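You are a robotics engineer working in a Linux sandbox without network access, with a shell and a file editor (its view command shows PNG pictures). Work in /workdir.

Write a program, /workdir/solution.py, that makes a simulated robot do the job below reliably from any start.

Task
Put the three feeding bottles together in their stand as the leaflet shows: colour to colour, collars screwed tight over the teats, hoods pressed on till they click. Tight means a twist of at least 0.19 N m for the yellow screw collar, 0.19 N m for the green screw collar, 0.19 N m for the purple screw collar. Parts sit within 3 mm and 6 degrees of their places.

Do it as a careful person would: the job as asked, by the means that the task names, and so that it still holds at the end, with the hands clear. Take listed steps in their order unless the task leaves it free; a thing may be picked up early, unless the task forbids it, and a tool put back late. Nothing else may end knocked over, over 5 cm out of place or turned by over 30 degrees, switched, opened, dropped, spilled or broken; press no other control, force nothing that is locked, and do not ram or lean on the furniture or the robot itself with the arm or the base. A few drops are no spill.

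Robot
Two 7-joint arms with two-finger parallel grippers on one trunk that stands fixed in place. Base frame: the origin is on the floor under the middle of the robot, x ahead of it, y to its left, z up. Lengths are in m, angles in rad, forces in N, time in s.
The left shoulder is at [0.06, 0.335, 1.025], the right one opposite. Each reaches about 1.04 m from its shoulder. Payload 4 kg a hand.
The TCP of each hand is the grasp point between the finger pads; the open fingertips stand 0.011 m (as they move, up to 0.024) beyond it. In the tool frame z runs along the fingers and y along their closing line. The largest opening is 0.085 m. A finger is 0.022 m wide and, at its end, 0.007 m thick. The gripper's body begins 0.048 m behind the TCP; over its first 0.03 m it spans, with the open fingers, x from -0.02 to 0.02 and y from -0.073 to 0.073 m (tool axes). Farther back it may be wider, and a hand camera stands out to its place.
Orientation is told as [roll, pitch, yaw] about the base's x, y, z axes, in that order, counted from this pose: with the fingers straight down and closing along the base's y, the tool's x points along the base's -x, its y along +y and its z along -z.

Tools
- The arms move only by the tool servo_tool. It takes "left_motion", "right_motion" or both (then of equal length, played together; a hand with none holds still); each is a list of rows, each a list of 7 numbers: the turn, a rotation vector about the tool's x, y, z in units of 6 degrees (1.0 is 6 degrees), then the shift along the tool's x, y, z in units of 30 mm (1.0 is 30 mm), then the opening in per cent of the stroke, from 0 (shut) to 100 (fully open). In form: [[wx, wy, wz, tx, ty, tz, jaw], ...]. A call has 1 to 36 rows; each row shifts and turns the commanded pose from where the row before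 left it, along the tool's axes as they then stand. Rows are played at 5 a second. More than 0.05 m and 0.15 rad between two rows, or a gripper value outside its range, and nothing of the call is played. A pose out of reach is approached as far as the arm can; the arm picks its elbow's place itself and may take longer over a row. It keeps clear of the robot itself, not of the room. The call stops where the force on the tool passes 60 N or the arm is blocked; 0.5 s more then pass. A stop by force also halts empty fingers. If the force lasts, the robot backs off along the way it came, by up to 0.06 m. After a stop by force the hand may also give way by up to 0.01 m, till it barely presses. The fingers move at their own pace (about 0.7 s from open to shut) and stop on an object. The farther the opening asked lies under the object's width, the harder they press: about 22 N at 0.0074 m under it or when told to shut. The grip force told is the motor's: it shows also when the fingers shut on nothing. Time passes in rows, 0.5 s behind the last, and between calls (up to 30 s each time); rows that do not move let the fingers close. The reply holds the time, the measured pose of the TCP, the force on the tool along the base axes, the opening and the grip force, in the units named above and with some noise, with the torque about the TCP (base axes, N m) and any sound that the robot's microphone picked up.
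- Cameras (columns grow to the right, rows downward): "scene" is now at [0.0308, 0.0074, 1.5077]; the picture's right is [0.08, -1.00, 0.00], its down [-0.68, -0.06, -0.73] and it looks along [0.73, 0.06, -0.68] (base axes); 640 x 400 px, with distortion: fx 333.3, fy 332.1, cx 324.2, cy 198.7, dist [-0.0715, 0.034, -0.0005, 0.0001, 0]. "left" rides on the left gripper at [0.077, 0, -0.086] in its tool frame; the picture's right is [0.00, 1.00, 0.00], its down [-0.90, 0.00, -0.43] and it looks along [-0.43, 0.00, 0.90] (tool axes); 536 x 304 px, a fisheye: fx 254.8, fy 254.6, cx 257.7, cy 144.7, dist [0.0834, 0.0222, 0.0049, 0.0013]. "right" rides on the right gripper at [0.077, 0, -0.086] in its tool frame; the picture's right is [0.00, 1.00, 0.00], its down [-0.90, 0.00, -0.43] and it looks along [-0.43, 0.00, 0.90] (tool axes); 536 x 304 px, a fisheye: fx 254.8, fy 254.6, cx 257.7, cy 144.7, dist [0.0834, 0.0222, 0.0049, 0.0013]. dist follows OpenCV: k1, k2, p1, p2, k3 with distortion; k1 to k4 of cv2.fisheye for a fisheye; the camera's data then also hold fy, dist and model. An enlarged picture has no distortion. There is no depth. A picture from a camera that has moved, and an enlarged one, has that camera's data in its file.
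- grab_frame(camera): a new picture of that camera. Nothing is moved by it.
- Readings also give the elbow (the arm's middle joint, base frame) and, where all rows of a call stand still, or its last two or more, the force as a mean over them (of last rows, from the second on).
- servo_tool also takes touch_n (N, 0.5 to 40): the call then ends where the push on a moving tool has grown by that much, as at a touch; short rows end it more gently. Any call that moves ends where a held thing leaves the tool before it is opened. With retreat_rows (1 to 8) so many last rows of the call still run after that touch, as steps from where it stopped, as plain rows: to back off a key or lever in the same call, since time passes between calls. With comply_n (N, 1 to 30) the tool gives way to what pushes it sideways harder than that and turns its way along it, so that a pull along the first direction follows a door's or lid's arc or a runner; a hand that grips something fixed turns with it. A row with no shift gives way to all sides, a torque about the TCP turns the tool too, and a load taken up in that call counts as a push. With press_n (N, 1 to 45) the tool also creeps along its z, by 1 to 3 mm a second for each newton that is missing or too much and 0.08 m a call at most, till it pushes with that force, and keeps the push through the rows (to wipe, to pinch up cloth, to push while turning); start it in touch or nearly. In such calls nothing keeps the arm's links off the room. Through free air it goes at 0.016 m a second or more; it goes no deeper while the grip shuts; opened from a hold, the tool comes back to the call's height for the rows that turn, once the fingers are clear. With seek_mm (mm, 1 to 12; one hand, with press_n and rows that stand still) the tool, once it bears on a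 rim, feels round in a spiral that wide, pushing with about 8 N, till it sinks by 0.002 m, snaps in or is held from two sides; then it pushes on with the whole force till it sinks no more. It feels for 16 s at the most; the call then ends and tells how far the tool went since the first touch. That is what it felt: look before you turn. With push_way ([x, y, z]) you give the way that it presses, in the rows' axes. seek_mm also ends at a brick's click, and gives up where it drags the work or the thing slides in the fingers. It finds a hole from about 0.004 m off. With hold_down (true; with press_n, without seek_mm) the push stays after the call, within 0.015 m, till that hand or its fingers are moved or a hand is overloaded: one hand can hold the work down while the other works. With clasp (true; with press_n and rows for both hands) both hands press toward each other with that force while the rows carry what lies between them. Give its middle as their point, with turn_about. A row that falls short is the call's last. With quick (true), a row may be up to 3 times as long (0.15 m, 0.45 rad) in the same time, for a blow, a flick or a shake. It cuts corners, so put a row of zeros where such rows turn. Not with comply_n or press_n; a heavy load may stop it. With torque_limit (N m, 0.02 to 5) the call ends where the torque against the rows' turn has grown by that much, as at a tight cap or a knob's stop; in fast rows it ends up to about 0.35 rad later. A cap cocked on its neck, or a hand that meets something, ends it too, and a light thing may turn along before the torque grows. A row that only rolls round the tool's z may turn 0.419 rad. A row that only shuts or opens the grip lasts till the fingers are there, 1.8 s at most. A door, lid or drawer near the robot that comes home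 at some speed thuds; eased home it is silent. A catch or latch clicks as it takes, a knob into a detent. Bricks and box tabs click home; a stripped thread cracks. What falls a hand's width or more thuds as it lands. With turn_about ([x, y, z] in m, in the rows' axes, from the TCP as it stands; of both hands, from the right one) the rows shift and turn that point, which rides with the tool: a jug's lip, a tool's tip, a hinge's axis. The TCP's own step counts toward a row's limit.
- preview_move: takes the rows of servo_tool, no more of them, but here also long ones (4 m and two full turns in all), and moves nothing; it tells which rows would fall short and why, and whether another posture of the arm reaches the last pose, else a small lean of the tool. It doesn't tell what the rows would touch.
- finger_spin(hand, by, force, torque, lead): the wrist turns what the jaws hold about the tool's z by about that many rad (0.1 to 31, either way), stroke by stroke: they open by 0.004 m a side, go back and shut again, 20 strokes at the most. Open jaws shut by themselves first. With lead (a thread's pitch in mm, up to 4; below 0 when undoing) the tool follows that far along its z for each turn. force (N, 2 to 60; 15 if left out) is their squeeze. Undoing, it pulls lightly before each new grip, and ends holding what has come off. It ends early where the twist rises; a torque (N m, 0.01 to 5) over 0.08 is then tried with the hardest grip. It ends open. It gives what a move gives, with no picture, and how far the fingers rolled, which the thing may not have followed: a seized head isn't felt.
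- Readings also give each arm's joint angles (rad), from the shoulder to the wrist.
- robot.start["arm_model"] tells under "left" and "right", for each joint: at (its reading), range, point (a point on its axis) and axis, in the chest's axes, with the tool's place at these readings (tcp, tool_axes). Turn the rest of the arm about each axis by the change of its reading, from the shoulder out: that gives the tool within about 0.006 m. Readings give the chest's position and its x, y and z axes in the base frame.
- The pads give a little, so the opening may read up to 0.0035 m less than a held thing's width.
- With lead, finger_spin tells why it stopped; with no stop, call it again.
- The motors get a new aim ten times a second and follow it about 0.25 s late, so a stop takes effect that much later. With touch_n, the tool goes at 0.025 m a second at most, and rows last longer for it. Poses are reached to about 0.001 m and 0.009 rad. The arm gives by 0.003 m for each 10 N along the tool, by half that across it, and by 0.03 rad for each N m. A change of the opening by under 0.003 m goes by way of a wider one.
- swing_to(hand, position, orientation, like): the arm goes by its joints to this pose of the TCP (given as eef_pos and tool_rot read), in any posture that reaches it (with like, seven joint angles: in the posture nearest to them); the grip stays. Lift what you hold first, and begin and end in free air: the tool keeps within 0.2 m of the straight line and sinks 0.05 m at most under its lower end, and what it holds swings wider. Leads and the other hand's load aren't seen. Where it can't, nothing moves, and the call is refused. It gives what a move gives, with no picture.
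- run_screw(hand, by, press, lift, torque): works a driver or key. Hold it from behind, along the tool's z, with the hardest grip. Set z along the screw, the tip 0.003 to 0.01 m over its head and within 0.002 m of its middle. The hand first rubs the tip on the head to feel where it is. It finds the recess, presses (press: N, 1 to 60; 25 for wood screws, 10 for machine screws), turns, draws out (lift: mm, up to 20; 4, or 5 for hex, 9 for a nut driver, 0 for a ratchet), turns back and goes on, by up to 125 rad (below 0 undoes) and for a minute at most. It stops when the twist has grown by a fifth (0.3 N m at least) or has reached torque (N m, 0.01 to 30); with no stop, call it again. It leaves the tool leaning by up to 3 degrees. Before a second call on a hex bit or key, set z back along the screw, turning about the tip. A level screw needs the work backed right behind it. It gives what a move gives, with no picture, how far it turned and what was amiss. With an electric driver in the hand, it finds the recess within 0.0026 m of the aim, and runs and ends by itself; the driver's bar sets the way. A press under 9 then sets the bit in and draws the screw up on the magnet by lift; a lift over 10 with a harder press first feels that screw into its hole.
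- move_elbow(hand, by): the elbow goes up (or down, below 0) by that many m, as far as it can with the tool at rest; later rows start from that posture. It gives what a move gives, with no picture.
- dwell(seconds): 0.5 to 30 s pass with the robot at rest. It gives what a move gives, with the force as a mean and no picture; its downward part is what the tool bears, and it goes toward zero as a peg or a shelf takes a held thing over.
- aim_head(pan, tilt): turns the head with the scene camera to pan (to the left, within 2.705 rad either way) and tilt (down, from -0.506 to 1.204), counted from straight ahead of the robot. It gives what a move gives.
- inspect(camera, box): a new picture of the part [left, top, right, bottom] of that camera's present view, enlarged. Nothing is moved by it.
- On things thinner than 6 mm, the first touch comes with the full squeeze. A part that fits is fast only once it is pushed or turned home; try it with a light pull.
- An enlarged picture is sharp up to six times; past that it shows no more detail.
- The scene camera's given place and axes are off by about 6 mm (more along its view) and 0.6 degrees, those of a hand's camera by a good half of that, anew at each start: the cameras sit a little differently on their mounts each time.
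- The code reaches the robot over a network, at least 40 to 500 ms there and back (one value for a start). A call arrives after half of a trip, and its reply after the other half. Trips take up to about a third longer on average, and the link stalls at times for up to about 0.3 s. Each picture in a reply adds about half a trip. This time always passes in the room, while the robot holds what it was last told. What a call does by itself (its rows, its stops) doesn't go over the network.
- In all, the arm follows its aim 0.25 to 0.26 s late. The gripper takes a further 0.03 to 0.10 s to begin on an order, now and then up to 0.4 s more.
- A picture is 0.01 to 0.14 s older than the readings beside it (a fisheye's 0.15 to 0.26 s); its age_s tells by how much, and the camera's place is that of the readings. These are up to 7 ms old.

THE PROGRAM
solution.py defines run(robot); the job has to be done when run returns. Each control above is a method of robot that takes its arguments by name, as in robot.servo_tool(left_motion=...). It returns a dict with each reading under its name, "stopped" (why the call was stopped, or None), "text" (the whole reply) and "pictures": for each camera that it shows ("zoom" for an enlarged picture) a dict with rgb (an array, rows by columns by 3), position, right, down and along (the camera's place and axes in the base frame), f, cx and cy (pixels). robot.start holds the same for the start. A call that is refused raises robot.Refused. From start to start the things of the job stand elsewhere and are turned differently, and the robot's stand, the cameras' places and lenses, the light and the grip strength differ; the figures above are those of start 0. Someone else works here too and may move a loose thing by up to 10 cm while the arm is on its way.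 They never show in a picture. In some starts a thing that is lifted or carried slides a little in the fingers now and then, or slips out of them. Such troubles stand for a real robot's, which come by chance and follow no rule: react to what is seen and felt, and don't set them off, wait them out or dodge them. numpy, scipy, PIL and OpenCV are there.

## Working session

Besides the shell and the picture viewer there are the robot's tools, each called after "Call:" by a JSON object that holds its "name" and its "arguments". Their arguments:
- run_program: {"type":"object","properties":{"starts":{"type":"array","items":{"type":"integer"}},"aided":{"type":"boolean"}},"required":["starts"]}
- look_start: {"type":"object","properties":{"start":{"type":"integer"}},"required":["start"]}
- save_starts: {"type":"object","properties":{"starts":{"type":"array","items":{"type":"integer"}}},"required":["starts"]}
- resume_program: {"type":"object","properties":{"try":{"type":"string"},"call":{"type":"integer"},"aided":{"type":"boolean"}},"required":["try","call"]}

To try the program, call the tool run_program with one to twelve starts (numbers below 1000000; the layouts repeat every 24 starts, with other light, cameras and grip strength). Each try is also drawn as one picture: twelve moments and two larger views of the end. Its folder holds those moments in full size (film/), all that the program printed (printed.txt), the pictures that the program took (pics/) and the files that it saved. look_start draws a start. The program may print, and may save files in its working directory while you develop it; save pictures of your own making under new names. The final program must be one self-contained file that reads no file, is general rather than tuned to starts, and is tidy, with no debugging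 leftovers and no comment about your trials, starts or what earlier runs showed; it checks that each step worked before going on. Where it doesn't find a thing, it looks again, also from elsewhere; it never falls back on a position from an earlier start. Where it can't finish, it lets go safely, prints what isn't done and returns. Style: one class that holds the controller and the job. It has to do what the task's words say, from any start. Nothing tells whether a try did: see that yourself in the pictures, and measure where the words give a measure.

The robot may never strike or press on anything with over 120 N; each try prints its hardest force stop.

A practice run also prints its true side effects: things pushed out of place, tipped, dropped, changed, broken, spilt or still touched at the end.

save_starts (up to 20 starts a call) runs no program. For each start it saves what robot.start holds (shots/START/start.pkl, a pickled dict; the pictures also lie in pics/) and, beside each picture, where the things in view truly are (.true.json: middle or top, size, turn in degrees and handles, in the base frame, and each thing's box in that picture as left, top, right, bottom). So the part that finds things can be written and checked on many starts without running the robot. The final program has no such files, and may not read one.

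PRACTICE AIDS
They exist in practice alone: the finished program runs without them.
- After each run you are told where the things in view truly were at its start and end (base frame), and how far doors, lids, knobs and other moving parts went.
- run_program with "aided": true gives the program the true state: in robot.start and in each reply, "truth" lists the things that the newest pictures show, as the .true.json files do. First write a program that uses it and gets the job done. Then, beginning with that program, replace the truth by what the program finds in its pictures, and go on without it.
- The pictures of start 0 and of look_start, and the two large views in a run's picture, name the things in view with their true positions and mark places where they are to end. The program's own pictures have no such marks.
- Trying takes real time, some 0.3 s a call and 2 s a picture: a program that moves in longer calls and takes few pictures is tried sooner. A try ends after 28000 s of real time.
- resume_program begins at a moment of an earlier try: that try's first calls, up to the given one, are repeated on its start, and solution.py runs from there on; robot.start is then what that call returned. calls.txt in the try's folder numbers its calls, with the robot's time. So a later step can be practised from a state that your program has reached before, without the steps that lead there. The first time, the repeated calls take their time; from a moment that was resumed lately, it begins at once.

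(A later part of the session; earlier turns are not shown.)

```bash
cd /workdir; sed -n 1,260p src/d_see.py
```

```text
    # ---------------------------------------------------------------- pictures

    def picture(self, hand, centre=None, radius=0.0):
        """A picture from the hand's camera: the whole view, or enlarged round a ball in the room."""
        tcp, tool = self.frame(hand)
        if centre is None:
            lens = self.robot.grab_frame(camera=hand)["pictures"][hand]
        else:
            whole = self.robot.start["pictures"][hand]
            seen = ((centre - tcp) @ tool - CAMERA) @ CAMERA_AXES
            half = max(whole["f"] * np.arcsin(min(radius / np.linalg.norm(seen), 0.6)), 30)
            size, margin = np.array(whole["rgb"].shape[1::-1]), np.array([half, min(half, 100)])
            spot = np.clip(fisheye(seen, whole), margin, size - margin)
            box = [*np.maximum(spot - half, 0), *np.minimum(spot + half, size)]
            lens = self.robot.inspect(camera=hand, box=[int(edge) for edge in box])["pictures"]["zoom"]
        turn = Rotation.from_matrix(np.array([lens["right"], lens["down"], lens["along"]]).T)
        return SimpleNamespace(hand=hand, lens=lens, whole=centre is None, turn=turn, tcp=tcp, tool=tool, edges=None,
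                               opening=self.state[hand + "_opening"], rgb=np.float32(lens["rgb"] / self.white[hand]))

    def eye(self, view):
        return view.lens["position"] + view.turn.apply(self.mount[view.hand][:3])

    def eye_axes(self, view):
        return (view.turn * Rotation.from_rotvec(self.mount[view.hand][3:])).as_matrix()

    def project(self, view, points):
        lens, seen = view.lens, (points - self.eye(view)) @ self.eye_axes(view)
        if view.whole:
            return fisheye(seen, lens)
        return seen[..., :2] / np.maximum(seen[..., 2:], 1e-6) * lens["f"] + [lens["cx"], lens["cy"]]

    def behind_fingers(self, view, points):
        start, end = (points - view.tcp) @ view.tool, (self.eye(view) - view.tcp) @ view.tool
        rays = start[:, None] + (end - start)[:, None] * np.arange(0, 0.9, 0.02)[:, None]
        return np.any([((rays > low - 0.0005) & (rays < high + 0.0005)).all(-1).any(-1)
                       for low, high in hand_boxes(view.opening)[:9]], 0)

    def match(self, view, thing, free, rounds=MATCH_ROUNDS):
        """Moves a round thing, in the ways that are free, until its edges lie on the picture's.

        Returns the moved thing, with a score between 0 and 1 for how well they do.
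        """
        if view.edges is None:
            view.edges = edge_field(view.rgb)
        eye, pivot, random = self.eye(view), middle(thing), np.random.default_rng(0)
        scale = view.lens["f"] / np.linalg.norm(pivot - eye)
        in_ring = thing.kind == "bottle" and any(apart(thing.foot, ring) < 0.015 for ring in self.rings.values())
        floor = self.table + RING_HEIGHT if in_ring else 0.0

        def motion(guesses):
            turn = Rotation.from_rotvec(guesses @ free[:, 3:]).as_matrix()
            return pivot + guesses @ free[:, :3] - turn @ pivot, turn

        def pixels(guesses):
            shift, turn = motion(guesses)
            return self.project(view, shift[:, None] + points @ np.swapaxes(turn, 1, 2))

        def scores(guesses):
            return dot(look_up(field, pixels(guesses)), doubled).mean(1)

        def merits(guesses):
            fit = scores(guesses)
            return fit / max(fit.max(), 1e-3) - 0.004 * dot(guesses, guesses)

        guesses = np.zeros((1, len(free)))
        for blur, keep, brood in rounds:
            shift, turn = motion(guesses[0])
            points, directions = outline(thing.kind, shift + turn @ thing.foot, turn @ thing.axis, eye)
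            seen = np.flatnonzero((points[:, 2] > floor) & ~self.behind_fingers(view, points))[::1 + (blur > 0.0005)]
            if len(seen) < 15:
                return altered(thing, score=0.0)
            along = unit(self.project(view, points + 1e-4 * directions) - self.project(view, points))[seen]
            doubled = np.column_stack([along[:, 1] ** 2 - along[:, 0] ** 2, -2 * along[:, 0] * along[:, 1]])
            points, field = (points[seen] - shift) @ turn, cv2.GaussianBlur(view.edges, (0, 0), blur * scale)
            # A step's size is such that it moves the edges by about their blur.
            moves = dot(pixels(guesses[0] + 0.1 * np.eye(len(free))) - pixels(guesses[:1]), along[:, ::-1] * [1, -1])
            stiffness = moves @ moves.T / len(points) / (0.1 * scale * blur) ** 2 + np.eye(len(free))
            step = np.linalg.cholesky(np.linalg.inv(stiffness))
            if len(guesses) < keep:
                scattered = random.normal(0, 1.3, (120 * keep, len(free)))
                for guess in scattered[np.argsort(-merits(scattered))[:400]]:
                    if len(guesses) < keep and dot((guesses - guess) @ stiffness, guesses - guess).min() > 1.5:
                        guesses = np.vstack([guesses, guess])
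            for size in (0.7, 0.4):
                young = guesses[:, None] + random.normal(0, size, (len(guesses), brood, len(free))) @ step.T
                young[:, 0] = guesses
                merit = merits(young.reshape(-1, len(free))).reshape(len(guesses), brood)
                guesses = young[np.arange(len(young)), merit.argmax(1)][np.argsort(-merit.max(1))[:keep]]
        shift, turn = motion(guesses[0])
        return altered(thing, foot=shift + turn @ thing.foot, axis=turn @ thing.axis, score=scores(guesses[:1])[0])

    def has_colour(self, view, part):
        """Whether the picture shows the part's own colour where the part is taken to be."""
        radius, height = PARTS[part.kind].patch
        sight = self.eye(view) - part.foot
        toward = unit(sight - (sight @ part.axis) * part.axis)
        arc = np.outer(np.cos(np.linspace(-1, 1, 21)), toward) + np.outer(np.sin(np.linspace(-1, 1, 21)),
                                                                          np.cross(part.axis, toward))
        rgb = look_up(view.rgb, self.project(view, part.foot + height * part.axis + radius * arc))
        strength, off = np.median(chroma(rgb, part.colour), 1)
        self.note(f"colour {part.kind} {part.colour} strength {strength:.2f} off {off / max(strength, .01):.2f}")
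        if part.colour is None:
            return 0.12 < strength < 0.6 and abs(off) < 0.3 * strength
        return (strength > (0.11 if part.kind == "bottle" else 0.25)
                and abs(off) < (0.16 if part.colour == "yellow" else 0.35) * strength)

    def likeness(self, view, part):
        """How well a collar or hood fills a patch of its colour in the picture, less a cost if it cannot rest there."""
        radii, heights = np.array(SECTIONS[part.kind]).T[:2, :, None, None] / 1000
        spokes = level(np.arange(24) * 15 * DEG)[:, :2] @ square_to(part.axis)
        corners = self.project(view, part.foot + heights * part.axis + radii * spokes).clip(-1e4, 1e4).astype(np.int32)
        facets = np.stack([np.roll(corners, by, (0, 1)) for by in ((0, 0), (0, 1), (1, 1), (1, 0))], 2)
        outside = np.ones(view.rgb.shape[:2], np.uint8)
        for facet in facets.reshape(-1, 4, 2):
            cv2.fillConvexPoly(outside, facet, 0)
        pixel = np.linalg.norm(part.foot - self.eye(view)) / view.lens["f"]
        gap = cv2.distanceTransform(outside, cv2.DIST_L2, 3)
        within, around = (np.sum(tint(view.rgb[area], part.colour) > 0.09) / (area.sum() + 1)
                          for area in (gap == 0, (gap > 0.002 / pixel) & (gap < 0.008 / pixel)))
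        height = part.foot[2] - underside(part.kind, part.axis) - self.table
        propped = self.clearance(at_height(middle(part), self.table)[None], self.obstacles()) < 0.02
        return within - around - excess(-height, 0.004, 0.012) - (0 if propped else excess(height, 0.017, 0.012))

    def map_of(self, view, height, spacing):
        """A grid of points at that height over the counter, and their colours in the picture."""
        x, y = np.meshgrid(np.arange(0.30, 1.0, spacing), np.arange(-0.66, 0.90, spacing), indexing="ij")
        points = np.stack([x, y, self.table + height + 0 * x], -1)
        return points, look_up(view.rgb, self.project(view, points), np.nan)

    def balance(self, hand):
        """Takes the counter's colour as this camera's white."""
        rgb = self.map_of(self.picture(hand), 0.0, 0.01)[1][14:54].reshape(-1, 3)
        rgb = rgb[np.isfinite(rgb[:, 0])]
        self.white[hand] = self.white[hand] * np.median(rgb[rgb.sum(1) > np.median(rgb.sum(1))], 0)

    # ------------------------------------------------------------------- stand

    def spot_stand(self, view):
        """Looks in a whole view for a row of three rings in the three colours; tells whether it is there."""
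        spacing = 0.0025
        points, rgb = self.map_of(view, RING_HEIGHT, spacing)
        radii = np.hypot(*np.mgrid[-20:21, -20:21]) * spacing
        bands = [(radii >= inner) & (radii <= outer) for inner, outer in ((0.030, 0.037), (0, 0.024), (0.042, 0.048))]
        kernel = sum(sign * band / band.sum() for sign, band in zip((1, -1, -1), bands))
        maps = [cv2.dilate(cv2.filter2D(np.clip(tint(rgb, colour), 0, 0.25), -1, kernel), np.ones((3, 3)))
                for colour in COLOURS]
        cells, headings = np.argwhere(maps[1] >= 0.5 * maps[1].max())[:2000], np.arange(0, 360, 2) * DEG
        ahead = level(headings)[:, :2] * RING_SPACING / spacing
        rings = np.array([look_up(ring, (cells[:, None] + side * ahead)[..., ::-1])
                          for ring, side in zip(maps, (-1, 0, 1))])
        merit = rings.min(0) + 0.1 * rings.sum(0)
        if not merit.size or merit.max() < 0.08:
            return False
        i, k = np.unravel_index(merit.argmax(), merit.shape)
        self.rings = dict(zip(COLOURS, stand_rings(*points[tuple(cells[i])], headings[k])))
        return True

    def match_ring(self, view, colour, within):
        ring = SimpleNamespace(kind="ring", foot=self.rings[colour], axis=UP)
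        return self.match(view, ring, freedom(np.diag([within, within, 0.003])))

    def calibration_poses(self, hand):
        """Poses from which the camera sees the stand from several sides and in several parts of its view."""
        stand, poses = self.rings[COLOURS[1]], []
        turn, lean = np.array(list(product(np.arange(-20, 21, 10), np.arange(-16, 21, 4)))).T
        views = (-70, 28, 12, 0.04), (-20, 42, 12, -0.06), (10, 12, 22, 0.06), (70, 28, 12, -0.04)
        for bear, tip, back, aside in views:
            heading = bearing(hand, stand) + (bear + turn) * DEG
            tool = axes(heading, (tip + lean) * DEG)
            sight = tool @ [-np.sin(back * DEG), 0, np.cos(back * DEG)]
            tcp = stand + aside * tool[..., 1] - tool @ CAMERA
            tcp += sight * ((self.table + TRAVEL_HEIGHT - tcp[:, 2]) / sight[:, 2])[:, None]
            options = np.column_stack([tcp, heading, (tip + lean) * DEG])
            cost = strain(hand, options) + (turn / 15) ** 2 + (lean / 8) ** 2
            cost += self.overhang(placed(hand_points(STROKE)[::3], options))
            if cost.min() < 40:
                poses.append(options[cost.argmin()])
        return poses

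    def sight_rings(self, hand):
        """Pictures of the stand from several sides, each with the pixels of the rings' centres."""
        sightings = []
        for pose in self.calibration_poses(hand):
            self.travel(hand, pose, rest=4)
            view = self.picture(hand, self.rings[COLOURS[1]], 0.14)
            rings = [self.match_ring(view, colour, 0.005) for colour in COLOURS]
            sightings += [(view, k, self.project(view, ring.foot))
                          for k, ring in enumerate(rings) if ring.score > GOOD_MATCH]
            self.note(f"rings {[round(float(ring.score), 2) for ring in rings]}")
        return sightings

    def calibrate(self, hand, sightings, doubt):
        """Finds how the camera sits on the hand and where the stand is; returns the counter's height."""
        row = self.rings[COLOURS[-1]] - self.rings[COLOURS[0]]
        start = np.r_[np.zeros(6), self.rings[COLOURS[1]][:2], self.table + RING_HEIGHT, np.arctan2(row[1], row[0])]
        doubts = np.r_[[0.003] * 3, [0.008] * 3, 1, 1, doubt, 1]

        def misses(guess):
            self.mount[hand], rings = guess[:6], stand_rings(*guess[6:])
            return np.concatenate([(self.project(view, rings[k]) - pixel) / 0.15 for view, k, pixel in sightings]
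                                  + [(guess - start) / doubts])

        best = least_squares(misses, start, loss="soft_l1", x_scale=1e-3).x
        self.note(f"calibrated {hand} {best * 1e3} median miss {np.median(np.abs(misses(best))):.2f}")
        self.require(np.median(np.abs(misses(best))) < 5, f"the {hand} camera's pictures of the stand do not agree")
        self.rings = dict(zip(COLOURS, stand_rings(*best[6:])))
        return best[8] - RING_HEIGHT

    def find_stand(self, hand):
        """Looks for the stand from one place after another; what is fitted has gone along with it."""
        for pose in self.survey_poses(hand) + self.survey_poses(hand, again=True):
            self.travel(hand, pose, rest=2)
            if not self.fitted:
                self.balance(hand)
            if self.spot_stand(self.picture(hand)):
                for (_, colour), part in self.fitted.items():
                    part.foot[:2] = self.rings[colour][:2]
                return
        raise RuntimeError("the stand is nowhere to be seen")

    # ------------------------------------------------------------------- parts

    def missing(self):
        """The kinds and colours of the parts whose place is not known."""
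        wanted = [(kind, None if kind == "teat" else colour) for kind in KINDS for colour in COLOURS]
        for part in self.parts:
            wanted.remove((part.kind, part.colour))
        return wanted

    def candidates(self, view, kind, colour):
        """Spots at which the whole view has a patch of colour like such a part's, standing or else dropped."""
        (radius, height), girth, spacing = PARTS[kind].patch, PARTS[kind].bulk[0][0], 0.003
        points, rgb = self.map_of(view, height + TRAY_FLOOR / 2, spacing)
        like = np.clip(tint(rgb, colour) / {"bottle": 0.1, "teat": 0.2}.get(kind, 0.3), 0, 1)
        toward = np.float32(unit((self.eye(view) - points)[..., 1::-1]))
        cells = np.float32(np.moveaxis(np.indices(like.shape)[::-1], 0, -1))

        def around(radius, arc):
            turns = [np.float32([[np.cos(a), np.sin(a)], [-np.sin(a), np.cos(a)]]) for a in np.linspace(-arc, arc, 9)]
            return np.mean([look_up(like, cells + toward @ turn * (radius / spacing)) for turn in turns], 0)

        near = apart(points, self.eye(view)) < 0.3
        if kind == "bottle":
            # The band of a standing bottle shows on its near side only.
            band = around(radius, 1.0) - around(girth + 0.01, 1.0) - around(radius / 2, 2.8)
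            spots = peaks(points, near * band, 0.2)
        else:
            spots = peaks(points, near * (around(radius, 2.8) - around(girth + 0.01, 2.8)), 0.42)
        if self.calibrated:
            out = np.hypot(*np.mgrid[-15:16, -15:16]) * spacing - girth
            inside, outside = out < 0.001, (out > 0.005) & (out < 0.014)
            blobs = near * cv2.filter2D(like, -1, inside / inside.sum() - outside / outside.sum())
            spots += [spot for spot in peaks(points, blobs, 0.13 if kind == "bottle" else 0.3)
                      if all(apart(spot, other) > 0.006 for other in spots)]
        return spots

    def is_explained(self, view, spot, finds):
        """Whether the line of sight to the spot goes through a ring, a part that is known or one of the finds."""
        known = [(part.foot + PARTS[part.kind].patch[1] * part.axis, PARTS[part.kind].bulk[0][0] + 0.004)
```

```bash
cd /workdir; sed -n 260,491p src/d_see.py
```

```text
        known = [(part.foot + PARTS[part.kind].patch[1] * part.axis, PARTS[part.kind].bulk[0][0] + 0.004)
                 for part in self.parts + finds] + [(ring, 0.042) for ring in self.rings.values()]
        sight = unit(spot - self.eye(view))
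        return any(np.linalg.norm(np.cross(centre - spot, sight)) < radius for centre, radius in known)

    def recognise(self, hand, kind, colour, spot, floor, hints=()):
        """Looks closely at a spot; returns the part of this colour that rests there on the floor, if any, in a list.

        Once the job has begun, a part may have been dropped, so every attitude is tried.
        """
        view = self.picture(hand, spot, 0.6 * tallness(kind) + 0.04)
        rivals = COLOURED_THROUGH if kind in COLOURED_THROUGH else (kind,)
        sight = unit(spot - self.eye(view))

        def guess(kind, axis):
            foot = spot - PARTS[kind].patch[1] * axis
            foot += sight * (floor + underside(kind, axis) - foot[2]) / sight[2]
            return SimpleNamespace(kind=kind, colour=colour, foot=foot, axis=axis,
                                   level=False, blocked=[], caught=False)

        def tumble(part, shift, turn, rounds):
            free = freedom([*shift * square_to(sight), 0.008 * sight], turn * square_to(part.axis))
            return self.match(view, part, free, rounds)

        def merit(part):
            return part.score + (0.5 * self.likeness(view, part) if kind in COLOURED_THROUGH else 0)

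        found = [self.match(view, guess(rival, UP), freedom(np.diag([0.006, 0.006, 0.002]))) for rival in rivals]
        if self.calibrated:
            rough = [tumble(guess(rival, axis), 0.006, 10 * DEG, ROUGH_ROUNDS)
                     for rival in rivals for axis in attitudes(rival)]
            rough.sort(key=merit, reverse=True)
            found += [tumble(part, 0.002, 5 * DEG, MATCH_ROUNDS[1:]) for part in rough[:4]]
            found += [tumble(part, 0.004, 5 * DEG, MATCH_ROUNDS) for part in hints]
        part = max(found, key=merit)
        self.note(f"recognise {kind} {colour} {spot} -> {part.kind} {part.foot} tilt {tilt(part) / DEG:.0f} score {part.score:.2f} like {2 * (merit(part) - part.score):.2f}")
        least = FAIR_MATCH if part.kind == "bottle" and has_fallen(part) else GOOD_MATCH
        misshapen = kind in COLOURED_THROUGH and has_fallen(part) and self.likeness(view, part) < 0.6
        if part.score < least or misshapen or not self.has_colour(view, part):
            return []
        part.foot[2] = max(part.foot[2], self.table + underside(part.kind, part.axis))
        return [part]

    def scan(self, hand):
        """Looks for the missing parts in the hand's view."""
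        view, finds = self.picture(hand), []
        for kind, colour in dict.fromkeys(self.missing()):
            for spot in self.candidates(view, kind, colour):
                if not self.is_explained(view, spot, finds):
                    finds += self.recognise(hand, kind, colour, spot, self.table + TRAY_FLOOR / 2)
        self.confirm(hand, finds)

    def scan_stand(self, hand):
        """Looks for the missing parts in the stand's places, into which one may have dropped."""
        finds = []
        for place, (kind, colour) in product(COLOURS, dict.fromkeys(self.missing())):
            top = self.stack(place)[-1] if self.stack(place) else None
            floor = self.table + HOLE_FLOOR + (PARTS[KINDS[min(KINDS.index(top.kind) + 1, 3)]].seat if top else 0)
            spot = at_height(self.rings[place], floor + PARTS[kind].patch[1])
            finds += self.recognise(hand, kind, colour, spot, floor)
        self.confirm(hand, finds)

    def confirm(self, hand, finds):
        """Notes the finds, best first; once the job has begun, only those that show from another side as well."""
        tcp, tool = self.frame(hand)
        for find in sorted(finds, key=lambda part: -part.score):
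            if not self.calibrated:
                self.enter(find)
            elif self.missing() and not self.is_known(find):
                self.look_over(hand, middle(find), (18, 34), (0, 1, -1)[self.searches % 3], unlike=tcp + tool @ CAMERA)
                spot = find.foot + PARTS[find.kind].patch[1] * find.axis
                floor = find.foot[2] - underside(find.kind, find.axis)
                for part in self.recognise(hand, find.kind, find.colour, spot, floor, [find]):
                    if np.linalg.norm(middle(part) - middle(find)) < 0.018:
                        self.enter(part)

    def is_known(self, part):
        return any(other.kind == part.kind and np.linalg.norm(middle(part) - middle(other)) < 0.02
                   for other in self.parts)

    def enter(self, part):
        """Notes a part that was found; if that makes one too many, a loose one like it has been moved there."""
        if self.is_known(part):
            return
        if (part.kind, part.colour) not in self.missing():
            alike = [other for other in self.loose([part.kind]) if other.colour == part.colour]
            if not alike or not self.calibrated:
                return
            self.forget(min(alike, key=lambda other: apart(other.foot, part.foot)))
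        self.note(f"FOUND {named(part)} score {part.score:.2f}", part)
        self.parts.append(part)

    def forget(self, part):
        self.parts = [other for other in self.parts if other is not part]
        self.fitted = {place: other for place, other in self.fitted.items() if other is not part}
        self.last_seen, self.searches = part.foot.copy(), 0

    def survey_poses(self, hand, again=False):
        """Poses from which the camera sees this hand's side of the counter, or sees it in another way."""
        views = {"left": [(0.53, 0.04, 0, 34), (0.50, 0.22, 0, 14), (0.59, 0.40, 0, 30), (0.45, 0.56, 10, 20)],
                 "right": [(0.52, 0.02, 0, 34), (0.50, -0.17, 0, 16), (0.59, -0.36, 0, 30)]}[hand]
        if again:
            views = np.array([(0.62, 0.14, -20, 36), (0.40, 0.08, -25, 25), (0.64, 0.30, 0, 40), (0.42, 0.36, 0, 22),
                              (0.55, 0.50, 10, 36)]) * [1, SIDE[hand], SIDE[hand], 1]
        return [np.array([x, y, self.table + PARK_HEIGHT, heading * DEG, lean * DEG]) for x, y, heading, lean in views]

    def sweep(self, hand, poses):
        for pose in poses:
            if self.missing():
                self.travel(hand, pose, rest=2)
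                self.scan(hand)

    def sight_clutter(self, hand):
        """Points on the other things at this hand's end of the counter, found by how they shift between pictures."""
        pose, views = np.array([0.56, SIDE[hand] * 0.45, self.table + PARK_HEIGHT, SIDE[hand] * 45 * DEG, 55 * DEG]), []
        for shift in ([0, 0, 0.03], [0, 0, 0], [-0.02, SIDE[hand] * 0.02, 0]):
            self.travel(hand, pose + [*shift, 0, 0], rest=3)
            views.append(self.picture(hand))
        greys = [cv2.cvtColor(view.lens["rgb"], cv2.COLOR_RGB2GRAY) for view in views]
        corners = cv2.goodFeaturesToTrack(greys[1], 1000, 0.02, 5)
        rays = fisheye_rays(corners[:, 0], views[1].lens) @ self.eye_axes(views[1]).T
        points = self.eye(views[1]) + rays[:, None] / np.linspace(7, 0.7, 400)[:, None]
        tracks = {k: cv2.calcOpticalFlowPyrLK(greys[1], greys[k], corners, None, winSize=(15, 15))[0] for k in (0, 2)}
        miss = np.max([apart(self.project(views[k], points), track) for k, track in tracks.items()], 0)
        points = points[np.arange(len(points)), miss.argmin(1)][miss.min(1) < 1]
        return points[(points[:, 2] > self.table + 0.05) & (self.clearance(points[:, None], self.obstacles()) > 0.025)]

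    def survey(self):
        """Finds the stand, sets both cameras right by it, and finds the counter's height, the parts and the clutter."""
        sightings, heights = {}, []
        for hand in HANDS[::-1]:
            self.find_stand(hand)
            sightings[hand] = self.sight_rings(hand)
            self.require(len(sightings[hand]) >= 6, f"the {hand} camera does not see the stand well enough")
            heights.append(self.calibrate(hand, sightings[hand], 0.02))
            self.table = np.mean(heights)
            for each in sightings:
                self.calibrate(each, sightings[each], 1e-5)
            self.sweep(hand, self.survey_poses(hand))
        for hand in HANDS:
            self.sweep(hand, self.survey_poses(hand, again=True))
        points = np.concatenate([self.sight_clutter(hand) for hand in HANDS])
        # A thing may reach higher than what shows of it.
        self.clutter = KDTree(np.concatenate([points, points + 0.03 * UP]))
        self.calibrated = True

    def look_over(self, hand, point, slants, turn, unlike=None):
        like = np.array([0, 0, 0, bearing(hand, point) + turn, 20 * DEG])
        self.travel(hand, self.plan_view(hand, point, PARK_HEIGHT - 0.04, slants, (15, 30), like, unlike), rest=3)

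    def search(self):
        """Looks for the missing parts: first where one was last seen, then in the stand and all over the counter."""
        self.jaw = {hand: STROKE for hand in HANDS}
        last = self.rings[COLOURS[1]] if self.last_seen is None else at_height(self.last_seen, self.table)
        hand = min(HANDS, key=lambda hand: (hand in self.parked) * 0.2 - SIDE[hand] * last[1])
        for slants, turn in (((18, 30), 0), ((0, 15), 1), ((18, 34), -1)):
            if self.missing():
                self.look_over(hand, last, slants, turn)
                self.scan(hand)
        if self.missing():
            self.look_over(hand, self.rings[COLOURS[1]], (18, 30), self.searches % 3 - 1)
            self.scan_stand(hand)
        for again, hand in product((False, True), HANDS):
            self.sweep(hand, self.survey_poses(hand, again))
        self.last_seen, self.searches = None, self.searches + 1

    def locate(self, hand, part):
        """Measures where exactly a part is that should be about where it was; tells whether it is there."""
        view = self.picture(hand, middle(part), tallness(part.kind) / 2 + 0.035)
        turns = 5 * DEG * square_to(part.axis) if tilt(part) > 0.01 else ()
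        found = self.match(view, part, freedom(np.diag([0.004, 0.004, 0.0003 if part.level else 0.002]), turns))
        if not part.level and not has_fallen(found):
            found = self.settle(view, found)
        self.note(f"LOCATE {named(part)} moved {(found.foot - part.foot) * 1e3} tilt {tilt(found) / DEG:.1f} level {found.level} score {found.score:.2f}", found)
        if found.score < np.interp(apart(found.foot, part.foot), [0.001, 0.006], [POOR_MATCH, GOOD_MATCH]):
            return False
        part.foot = at_height(found.foot, part.foot[2]) if part.level else found.foot
        part.axis, part.level = found.axis, found.level
        return True

    def settle(self, view, part):
        """The part standing on the counter or on a tray's floor, whichever fits the picture, or else as it is."""
        trials = [self.match(view, altered(part, foot=at_height(part.foot, self.table + floor), axis=UP, level=True),
                             freedom(np.diag([0.002, 0.002, 0])[:2]), MATCH_ROUNDS[2:]) for floor in (0, TRAY_FLOOR)]
        best = max(trials, key=lambda trial: trial.score)
        self.note(f"settle z {part.foot[2] - self.table:.4f} scores {part.score:.2f} {trials[0].score:.2f} {trials[1].score:.2f}")
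        return best if best.score > 0.85 * part.score else part

    def is_seated(self, hand, part, seat):
        """Whether the picture shows the part upright on its seat; notes where it is in any case."""
        view = self.picture(hand, middle(part), tallness(part.kind) / 2 + 0.035)
        upright = altered(part, foot=at_height(part.foot, seat[2]), axis=UP)
        seated = self.match(view, upright, freedom(np.diag([0.003, 0.003, 0.0004])))
        askew = self.match(view, upright, freedom(np.diag([0.003, 0.003, 0.003]), 5 * DEG * np.eye(3)[:2]))
        wrong = askew.score > 1.2 * seated.score and (askew.foot[2] > seat[2] + 0.0018 or tilt(askew) > 4 * DEG)
        found = askew if wrong else seated
        self.note(f"SEATED {named(part)} {not wrong} off {(seated.foot - seat) * 1e3} score {seated.score:.2f}; askew {(askew.foot - seat) * 1e3} tilt {tilt(askew) / DEG:.1f} score {askew.score:.2f}", found)
        if found.score > POOR_MATCH:
            part.foot = found.foot if wrong else at_height(found.foot, seat[2])
            part.axis, part.level = found.axis, not wrong
        return not wrong and found.score > FAIR_MATCH and apart(found.foot, seat) < 0.005

    def locate_ring(self, hand, colour):
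        ring = self.match_ring(self.picture(hand, self.rings[colour], 0.07), colour, 0.004)
        self.note(f"RING {colour} {ring.foot} moved {(ring.foot - self.rings[colour]) * 1e3} score {ring.score:.2f}")
        if ring.score > FAIR_MATCH:
            self.rings[colour] = at_height(ring.foot, self.table + RING_HEIGHT)
        return ring.score > FAIR_MATCH

    def held_part(self):
        """The held part where it is now."""
        tcp, tool = self.frame(self.held.hand)
        return altered(self.held.part, foot=tcp + tool @ self.held.foot, axis=tool @ self.held.axis)

    def check_grip(self, standing=False):
        """Measures how the held part sits in the fingers: while it still stands, or else if it has slid in them."""
        held, part = self.held, self.held_part()
        view = self.picture(held.hand, middle(part), tallness(part.kind) / 2 + 0.03)
        ahead, across, along = view.tool.T
        sight = UP if standing else unit(middle(part) - self.eye(view))
        aside = np.array([across, np.cross(across, sight)])
        still = self.match(view, part, freedom(0.0015 * aside if standing else [*0.0005 * aside, 0.0008 * sight]))
        slid = self.match(view, part, freedom([0.004 * ahead, 0.0006 * across, 0.004 * along],
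                                              [5 * DEG * across, 3 * DEG * np.cross(across, part.axis)]))
        found = slid if slid.score > 1.15 * still.score else still
        shifted = np.linalg.norm(aside @ (still.foot - part.foot)) > 0.0007
        moved = found.score > FAIR_MATCH and (standing or found is slid or shifted)
        self.note(f"GRIP {part.kind} {'FIRST ' if standing else 'SLID ' * int(moved)}still {(still.foot - part.foot) @ view.tool * 1e3} {still.score:.2f} slid {(slid.foot - part.foot) @ view.tool * 1e3} turned {np.cross(part.axis, slid.axis) @ view.tool / DEG} {slid.score:.2f}", found if moved else part)
        if moved:
            held.foot, held.axis = (found.foot - view.tcp) @ view.tool, found.axis @ view.tool
        if moved and standing:
            self.midway[held.hand].append(held.foot[1])
```

```bash
cd /workdir; sed -n 1,250p src/e_job.py
```

```text
    # ---------------------------------------------------------------- handling

    def observe(self, hand, target, like, slants=(0, 26)):
        """Takes the hand to where its camera has a good view of the target."""
        self.travel(hand, self.plan_view(hand, target, TRAVEL_HEIGHT, slants, (8, 32), like), rest=3)

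    def lower(self, hand, pose, rest=0):
        """Comes down on the pose from above, stopping at any touch; tells whether it got there."""
        here = self.pose(hand)
        way = [step for step in self.climb(hand, pose)[::-1] if step[2] < here[2] + 0.005]
        if np.abs(here - (way + [pose])[0]).max() > 0.01 and here[2] > self.table + TRAVEL_HEIGHT - 0.01:
            self.go(hand, way.pop(0) if way else pose)
        return self.move(hand, *way, pose, step=0.02, rest=rest, touch_n=4)

    def withdraw(self, hand, straight=0.03):
        """Takes the hand up from among the things, at first without turning it."""
        if self.pose(hand)[2] < self.table + TRAVEL_HEIGHT - straight:
            self.shift(hand, straight * UP)
        if self.climb(hand, self.pose(hand)):
            self.go(hand, *self.climb(hand, self.pose(hand)), step=0.025)

    def expect(self, hand, part):
        """Makes sure that a loose part is still where it was; if it is not, its place is unknown from now on."""
        if not self.locate(hand, part):
            self.forget(part)
            raise RuntimeError(f"the {named(part)} is no longer where it was")

    def grip(self, hand, part, like, planner):
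        """Grips a loose part, by the plan that the planner makes once its place is measured; returns that plan."""
        shape = PARTS[part.kind]
        self.jaw[hand], part.level = shape.opening, False
        self.observe(hand, middle(part), like, (22, 34) if part.kind == "bottle" and not has_fallen(part) else (0, 26))
        self.expect(hand, part)
        plan, seen = planner(), middle(part)
        self.require(np.isfinite(plan.cost), f"the {hand} hand cannot get at the {named(part)}")
        self.note(f"PICK {named(part)} {hand} cost {plan.cost:.1f} pick {plan.pick} put {getattr(plan, 'put', None)}")
        over = 0.05 if has_fallen(part) else tallness(part.kind) - shape.pads[0] + 0.012
        arrived = self.lower(hand, lifted(plan.pick, over), rest=2)
        self.expect(hand, part)
        self.require(apart(middle(part), seen) < 0.006, f"the {named(part)} has moved")
        pose = self.centred(hand, plan.pick + np.r_[middle(part) - seen, 0, 0])
        arrived = arrived and self.home_in(hand, pose, np.zeros(3), (0.011, 0))
        if not arrived or self.state[hand + "_contact_force"][2] > 2.5:
            lowest = placed(hand_points(shape.opening), self.pose(hand))[:, 2].min()
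            part.blocked.append((pose[3], 12 if lowest < self.table + TRAY_RIM + 0.003 else 150))
            raise RuntimeError(f"a finger came down on something beside the {named(part)}")
        narrowest, widest = ((shape.width / 3, 2 * shape.bulk[0][0] + 0.005) if has_fallen(part)
                             else (shape.width - 0.005, shape.width + 0.003))
        self.require(narrowest < self.set_jaw(hand, 0) < widest, f"the fingers missed the {named(part)}")
        tcp, tool = self.frame(hand)
        self.held = SimpleNamespace(hand=hand, part=part, taken=pose, foot=(part.foot - tcp) @ tool,
                                    axis=part.axis @ tool)
        if not has_fallen(part):
            self.held.foot[1] = np.median(self.midway[hand])
            self.check_grip(standing=True)
        return plan

    def pick(self, hand, part, like, planner):
        """Grips a loose part and lifts it, unless something comes up with it; returns the plan."""
        plan = self.grip(hand, part, like, planner)
        self.shift(hand, 0.012 * UP)
        self.leave_if_caught(0.012)
        if part.level and not self.on_stand(part):
            self.vacated.append(part.foot.copy())
        self.withdraw(hand, 0.01)
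        return plan

    def leave_if_caught(self, risen):
        """Weighs the held part; if it is too heavy to be alone, lowers it by as much as it has risen and lets go."""
        hand, part, surplus = self.held.hand, self.held.part, []
        # Single readings are too noisy for so small a load, so they are summed until the sum is plain.
        while -2.5 < sum(surplus) < 3.5 and len(surplus) < 40:
            self.command(self.robot.dwell, seconds=0.5)
            surplus.append(-self.state[hand + "_contact_force"][2] - HEAVIEST)
        part.caught = sum(surplus) >= 3.5
        self.note(f"WEIGH {part.kind} {len(surplus)} mean {np.mean(surplus) + HEAVIEST:.2f}")
        if part.caught:
            self.shift(hand, -risen * UP, step=0.003, touch_n=6)
            self.let_go()
            raise RuntimeError(f"the {named(part)} is caught on what it stands on")

    def holding_pose(self, goal, heading):
        """The pose in which the held part stands upright with its foot at the goal."""
        lean = np.arctan2(self.held.axis[0], -self.held.axis[2])
        return np.array([*goal - axes(heading, lean) @ self.held.foot, heading, lean])

    def insert(self, goal, heading):
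        """Lowers the held part onto its seat, trying round about if it catches; tells whether it is on."""
        hand, kind = self.held.hand, self.held.part.kind
        entry, self.clicked = PARTS[kind].entry, False
        for offset in [0, 0, 0, *0.0013 * level(np.array([0, 3, 1, 4, 2, 5]) * np.pi / 3)]:
            self.check_grip()
            self.require(abs(self.held.axis[1]) < np.sin(4.5 * DEG), f"the {kind} has slid askew in the fingers")
            pose = self.holding_pose(goal + offset, heading)
            if abs(self.pose(hand)[4] - pose[4]) > 1.5 * DEG:
                self.go(hand, lifted(pose, entry + 0.014))
            if self.home_in(hand, pose, self.held.foot, (entry + 0.008, entry + 0.003)):
                touched = not self.shift(hand, -(entry + 0.008) * UP, step=0.0015, touch_n=3)
                self.note(f"INSERT {kind} gap {(self.held_part().foot - goal) * 1e3} force {self.state[hand + '_contact_force']}")
                self.require(touched or self.clicked, f"there is nothing where the {kind} belongs")
                if self.ease_on(goal) if kind == "hood" else self.is_down(goal):
                    return True
            self.shift(hand, (goal[2] + entry + 0.016 - self.held_part().foot[2]) * UP, rest=2)
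        return False

    def is_down(self, goal):
        """Whether the held part is on its seat, and not just pushed up in the fingers; one that rubs is pushed on."""
        gap = self.held_part().foot[2] - goal[2]
        if 0.002 < gap < PARTS[self.held.part.kind].entry / 2:
            self.shift(self.held.hand, -(gap + 0.004) * UP, step=0.0015, touch_n=5)
            self.note(f"AGAIN gap {(self.held_part().foot - goal) * 1e3}")
        if self.held_part().foot[2] > goal[2] + 0.002:
            return False
        self.check_grip()
        return self.held_part().foot[2] < goal[2] + 0.0025

    def ease_on(self, goal):
        """Pushes the held hood lightly over the collar's edge; tells whether it is down to where it clicks."""
        for _ in range(4):
            if self.clicked or self.held_part().foot[2] < goal[2] + 0.0035:
                return True
            self.shift(self.held.hand, -0.002 * UP, rest=1)
        return self.clicked or self.held_part().foot[2] < goal[2] + 0.0035

    def press_home(self, hand, hood, like):
        """Presses on top of a hood with the shut fingers."""
        over = hood.foot + (tallness("hood") + 0.01) * UP - axes(*like[3:]) @ FINGERS_EDGE
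        self.set_jaw(hand, 0)
        self.travel(hand, self.centred(hand, np.r_[over, like[3:]]))
        self.shift(hand, -0.025 * UP, step=0.0015, touch_n=15)
        self.withdraw(hand)
        self.set_jaw(hand, PARTS["hood"].opening)

    def is_fitted(self, hand, part, seat, like):
        """Whether a part that was let go shows on its seat; a hood is pressed till it clicks, and goes by that."""
        for turn in (0, 1):
            self.observe(hand, middle(part), like + [0, 0, 0, turn, 0], (22, 34) if part.kind == "bottle" else (12, 30))
            seated = self.is_seated(hand, part, seat)
            if part.kind == "hood" and not self.clicked:
                self.press_home(hand, part, like)
            if self.clicked if part.kind == "hood" else seated:
                return True
        return False

    def let_go(self):
        hand, part = self.held.hand, self.held.part
        part.foot, part.axis, part.blocked, self.held = self.held_part().foot, UP, [], None
        self.set_jaw(hand, PARTS[part.kind].opening)
        self.withdraw(hand)

    def on_stand(self, part):
        return min(apart(middle(part), ring) for ring in self.rings.values()) < 0.05

    def free_places(self, part):
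        """The places that parts were taken from and that have room for this one."""
        others = self.obstacles([part])
        return [place for place in self.vacated if self.clearance(place[None] + 0.005 * UP, others) > 0.03]

    def set_down(self, place, heading, lean):
        """Lowers the held part over a place until it touches and lets go; a tipped one has to be found anew."""
        hand, part, tool = self.held.hand, self.held.part, axes(heading, lean)
        turned = altered(part, foot=tool @ self.held.foot, axis=tool @ self.held.axis)
        bottom = at_height(middle(turned), turned.foot[2] - underside(part.kind, turned.axis))
        pose, tipped = np.r_[place + 0.012 * UP - bottom, heading, lean], has_fallen(part) or has_fallen(turned)
        self.travel(hand, raised(hand, pose, self.table + TRAVEL_HEIGHT))
        body = hand_points(STROKE)
        room = placed(body[body[:, 2] < -0.05], pose)[:, 2].min() - self.table - TRAY_RIM
        if self.lower(hand, lifted(pose, max(-room, 0))) and room > 0.002:
            self.shift(hand, -min(room, 0.024) * UP, step=0.0015, touch_n=3)
        self.let_go()
        if tipped:
            self.forget(part)
            self.go(hand, raised(hand, self.pose(hand) * [1, 1, 1, 1, 0], self.pose(hand)[2]))

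    def put_down(self):
        """Puts the held part on the free place that is easiest to get at, or else back where it came from."""
        hand, part = self.held.hand, self.held.part
        self.check_grip()
        lean = np.clip(self.holding_pose(part.foot, 0.0)[4], LEANS[0] - 8 * DEG, LEANS[-1] + 8 * DEG)
        nearest = np.abs(LEANS - lean).argmin()
        options = [(500, at_height(part.foot, self.table), *self.held.taken[3:])]
        for place in self.free_places(part):
            poses, costs = self.grasps(hand, part.kind, place, 0.02, [part])
            options.append((costs[nearest] + apart(place, self.pose(hand)[:3]), place, poses[nearest, 3], lean))
        self.set_down(*min(options, key=lambda option: option[0])[1:])

    def seat(self, kind, colour):
        """Where the foot of that part belongs."""
        centre = self.stack(colour)[-1].foot if self.stack(colour) else self.rings[colour]
        return np.array([*centre[:2], self.table + HOLE_FLOOR + PARTS[kind].seat])

    def locate_seat(self, hand, colour, like):
        """Measures the ring of that colour, or the topmost part in it; looks again from elsewhere if need be."""
        for turn in (0, 1, -1, 0):
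            top = self.stack(colour)[-1] if self.stack(colour) else None
            self.observe(hand, middle(top) if top else self.rings[colour], like + [0, 0, 0, turn, 0],
                         (22, 34) if top and top.kind == "bottle" else (0, 26))
            if self.locate(hand, top) if top else self.locate_ring(hand, colour):
                return
            if turn == -1:
                self.find_stand(hand)
        if top and top.kind != "hood" and colour not in self.tight:
            self.forget(top)
        raise RuntimeError(f"the {colour} place in the stand does not look as it should")

    def fit(self, part, colour, plan):
        """Takes a loose part to its place in the stand."""
        hand, kind = plan.hand, part.kind
        self.jaw[hand] = PARTS[kind].opening
        self.locate_seat(hand, colour, plan.put)
        goal = self.seat(kind, colour)
        put = self.pick(hand, part, plan.pick, lambda: self.plan_carry(part, goal, self.stack(colour), [hand])).put
        self.travel(hand, raised(hand, put, self.table + TRAVEL_HEIGHT), rest=2)
        self.check_grip()
        over = self.holding_pose(goal + (PARTS[kind].entry + 0.02) * UP, put[3])
        self.require(self.lower(hand, over, rest=2) and self.insert(goal, put[3]),
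                     f"the {named(part)} does not go onto its place")
        self.let_go()
        if not self.is_fitted(hand, part, goal, put):
            self.forget(part)
            raise RuntimeError(f"the {named(part)} does not sit right")
        self.fitted[kind, colour], part.level = part, True

    def set_aside(self, part):
        """Moves a standing part to a place left free by another one; tells whether there was a way to."""
        plans = [self.plan_carry(part, place, []) for place in self.free_places(part) if apart(place, part.foot) > 0.03]
        plan = min(plans, key=lambda plan: plan.cost, default=SimpleNamespace(cost=np.inf))
        if np.isfinite(plan.cost):
            self.pick(plan.hand, part, plan.pick, lambda: self.plan_carry(part, plan.goal, [], [plan.hand]))
            self.vacated = [place for place in self.vacated if apart(place, part.foot) > 0.02]
            self.put_down()
        return np.isfinite(plan.cost)

    def stand_up(self, part):
        """Turns a fallen part upright, or as far that way as one grip allows; tells whether there was a way to."""
        first = self.plan_righting(part)
        if np.isfinite(first.cost):
            hand = first.hand
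            plan = self.pick(hand, part, first.pick, lambda: self.plan_righting(part, [hand]))
            self.note(f"RIGHTING {named(part)} tilt {tilt(part) / DEG:.0f} lean {plan.pick[4] / DEG:.0f} > {plan.put[4] / DEG:.0f} cost {plan.cost:.0f} askew {np.arcsin(self.held.axis[1]) / DEG:.0f}")
            self.set_down(plan.goal, *plan.put[3:])
        return np.isfinite(first.cost)

    def work_loose(self, part):
        """Eases a part off the tray that it is caught on, while the other hand holds the tray down."""
        first = self.plan_easing(part)
        part.caught = np.isfinite(first.cost)
        self.require(part.caught, f"there is no place to hold the tray down beside the {named(part)}")
        hand, holder = first.hand, OTHER[first.hand]
```

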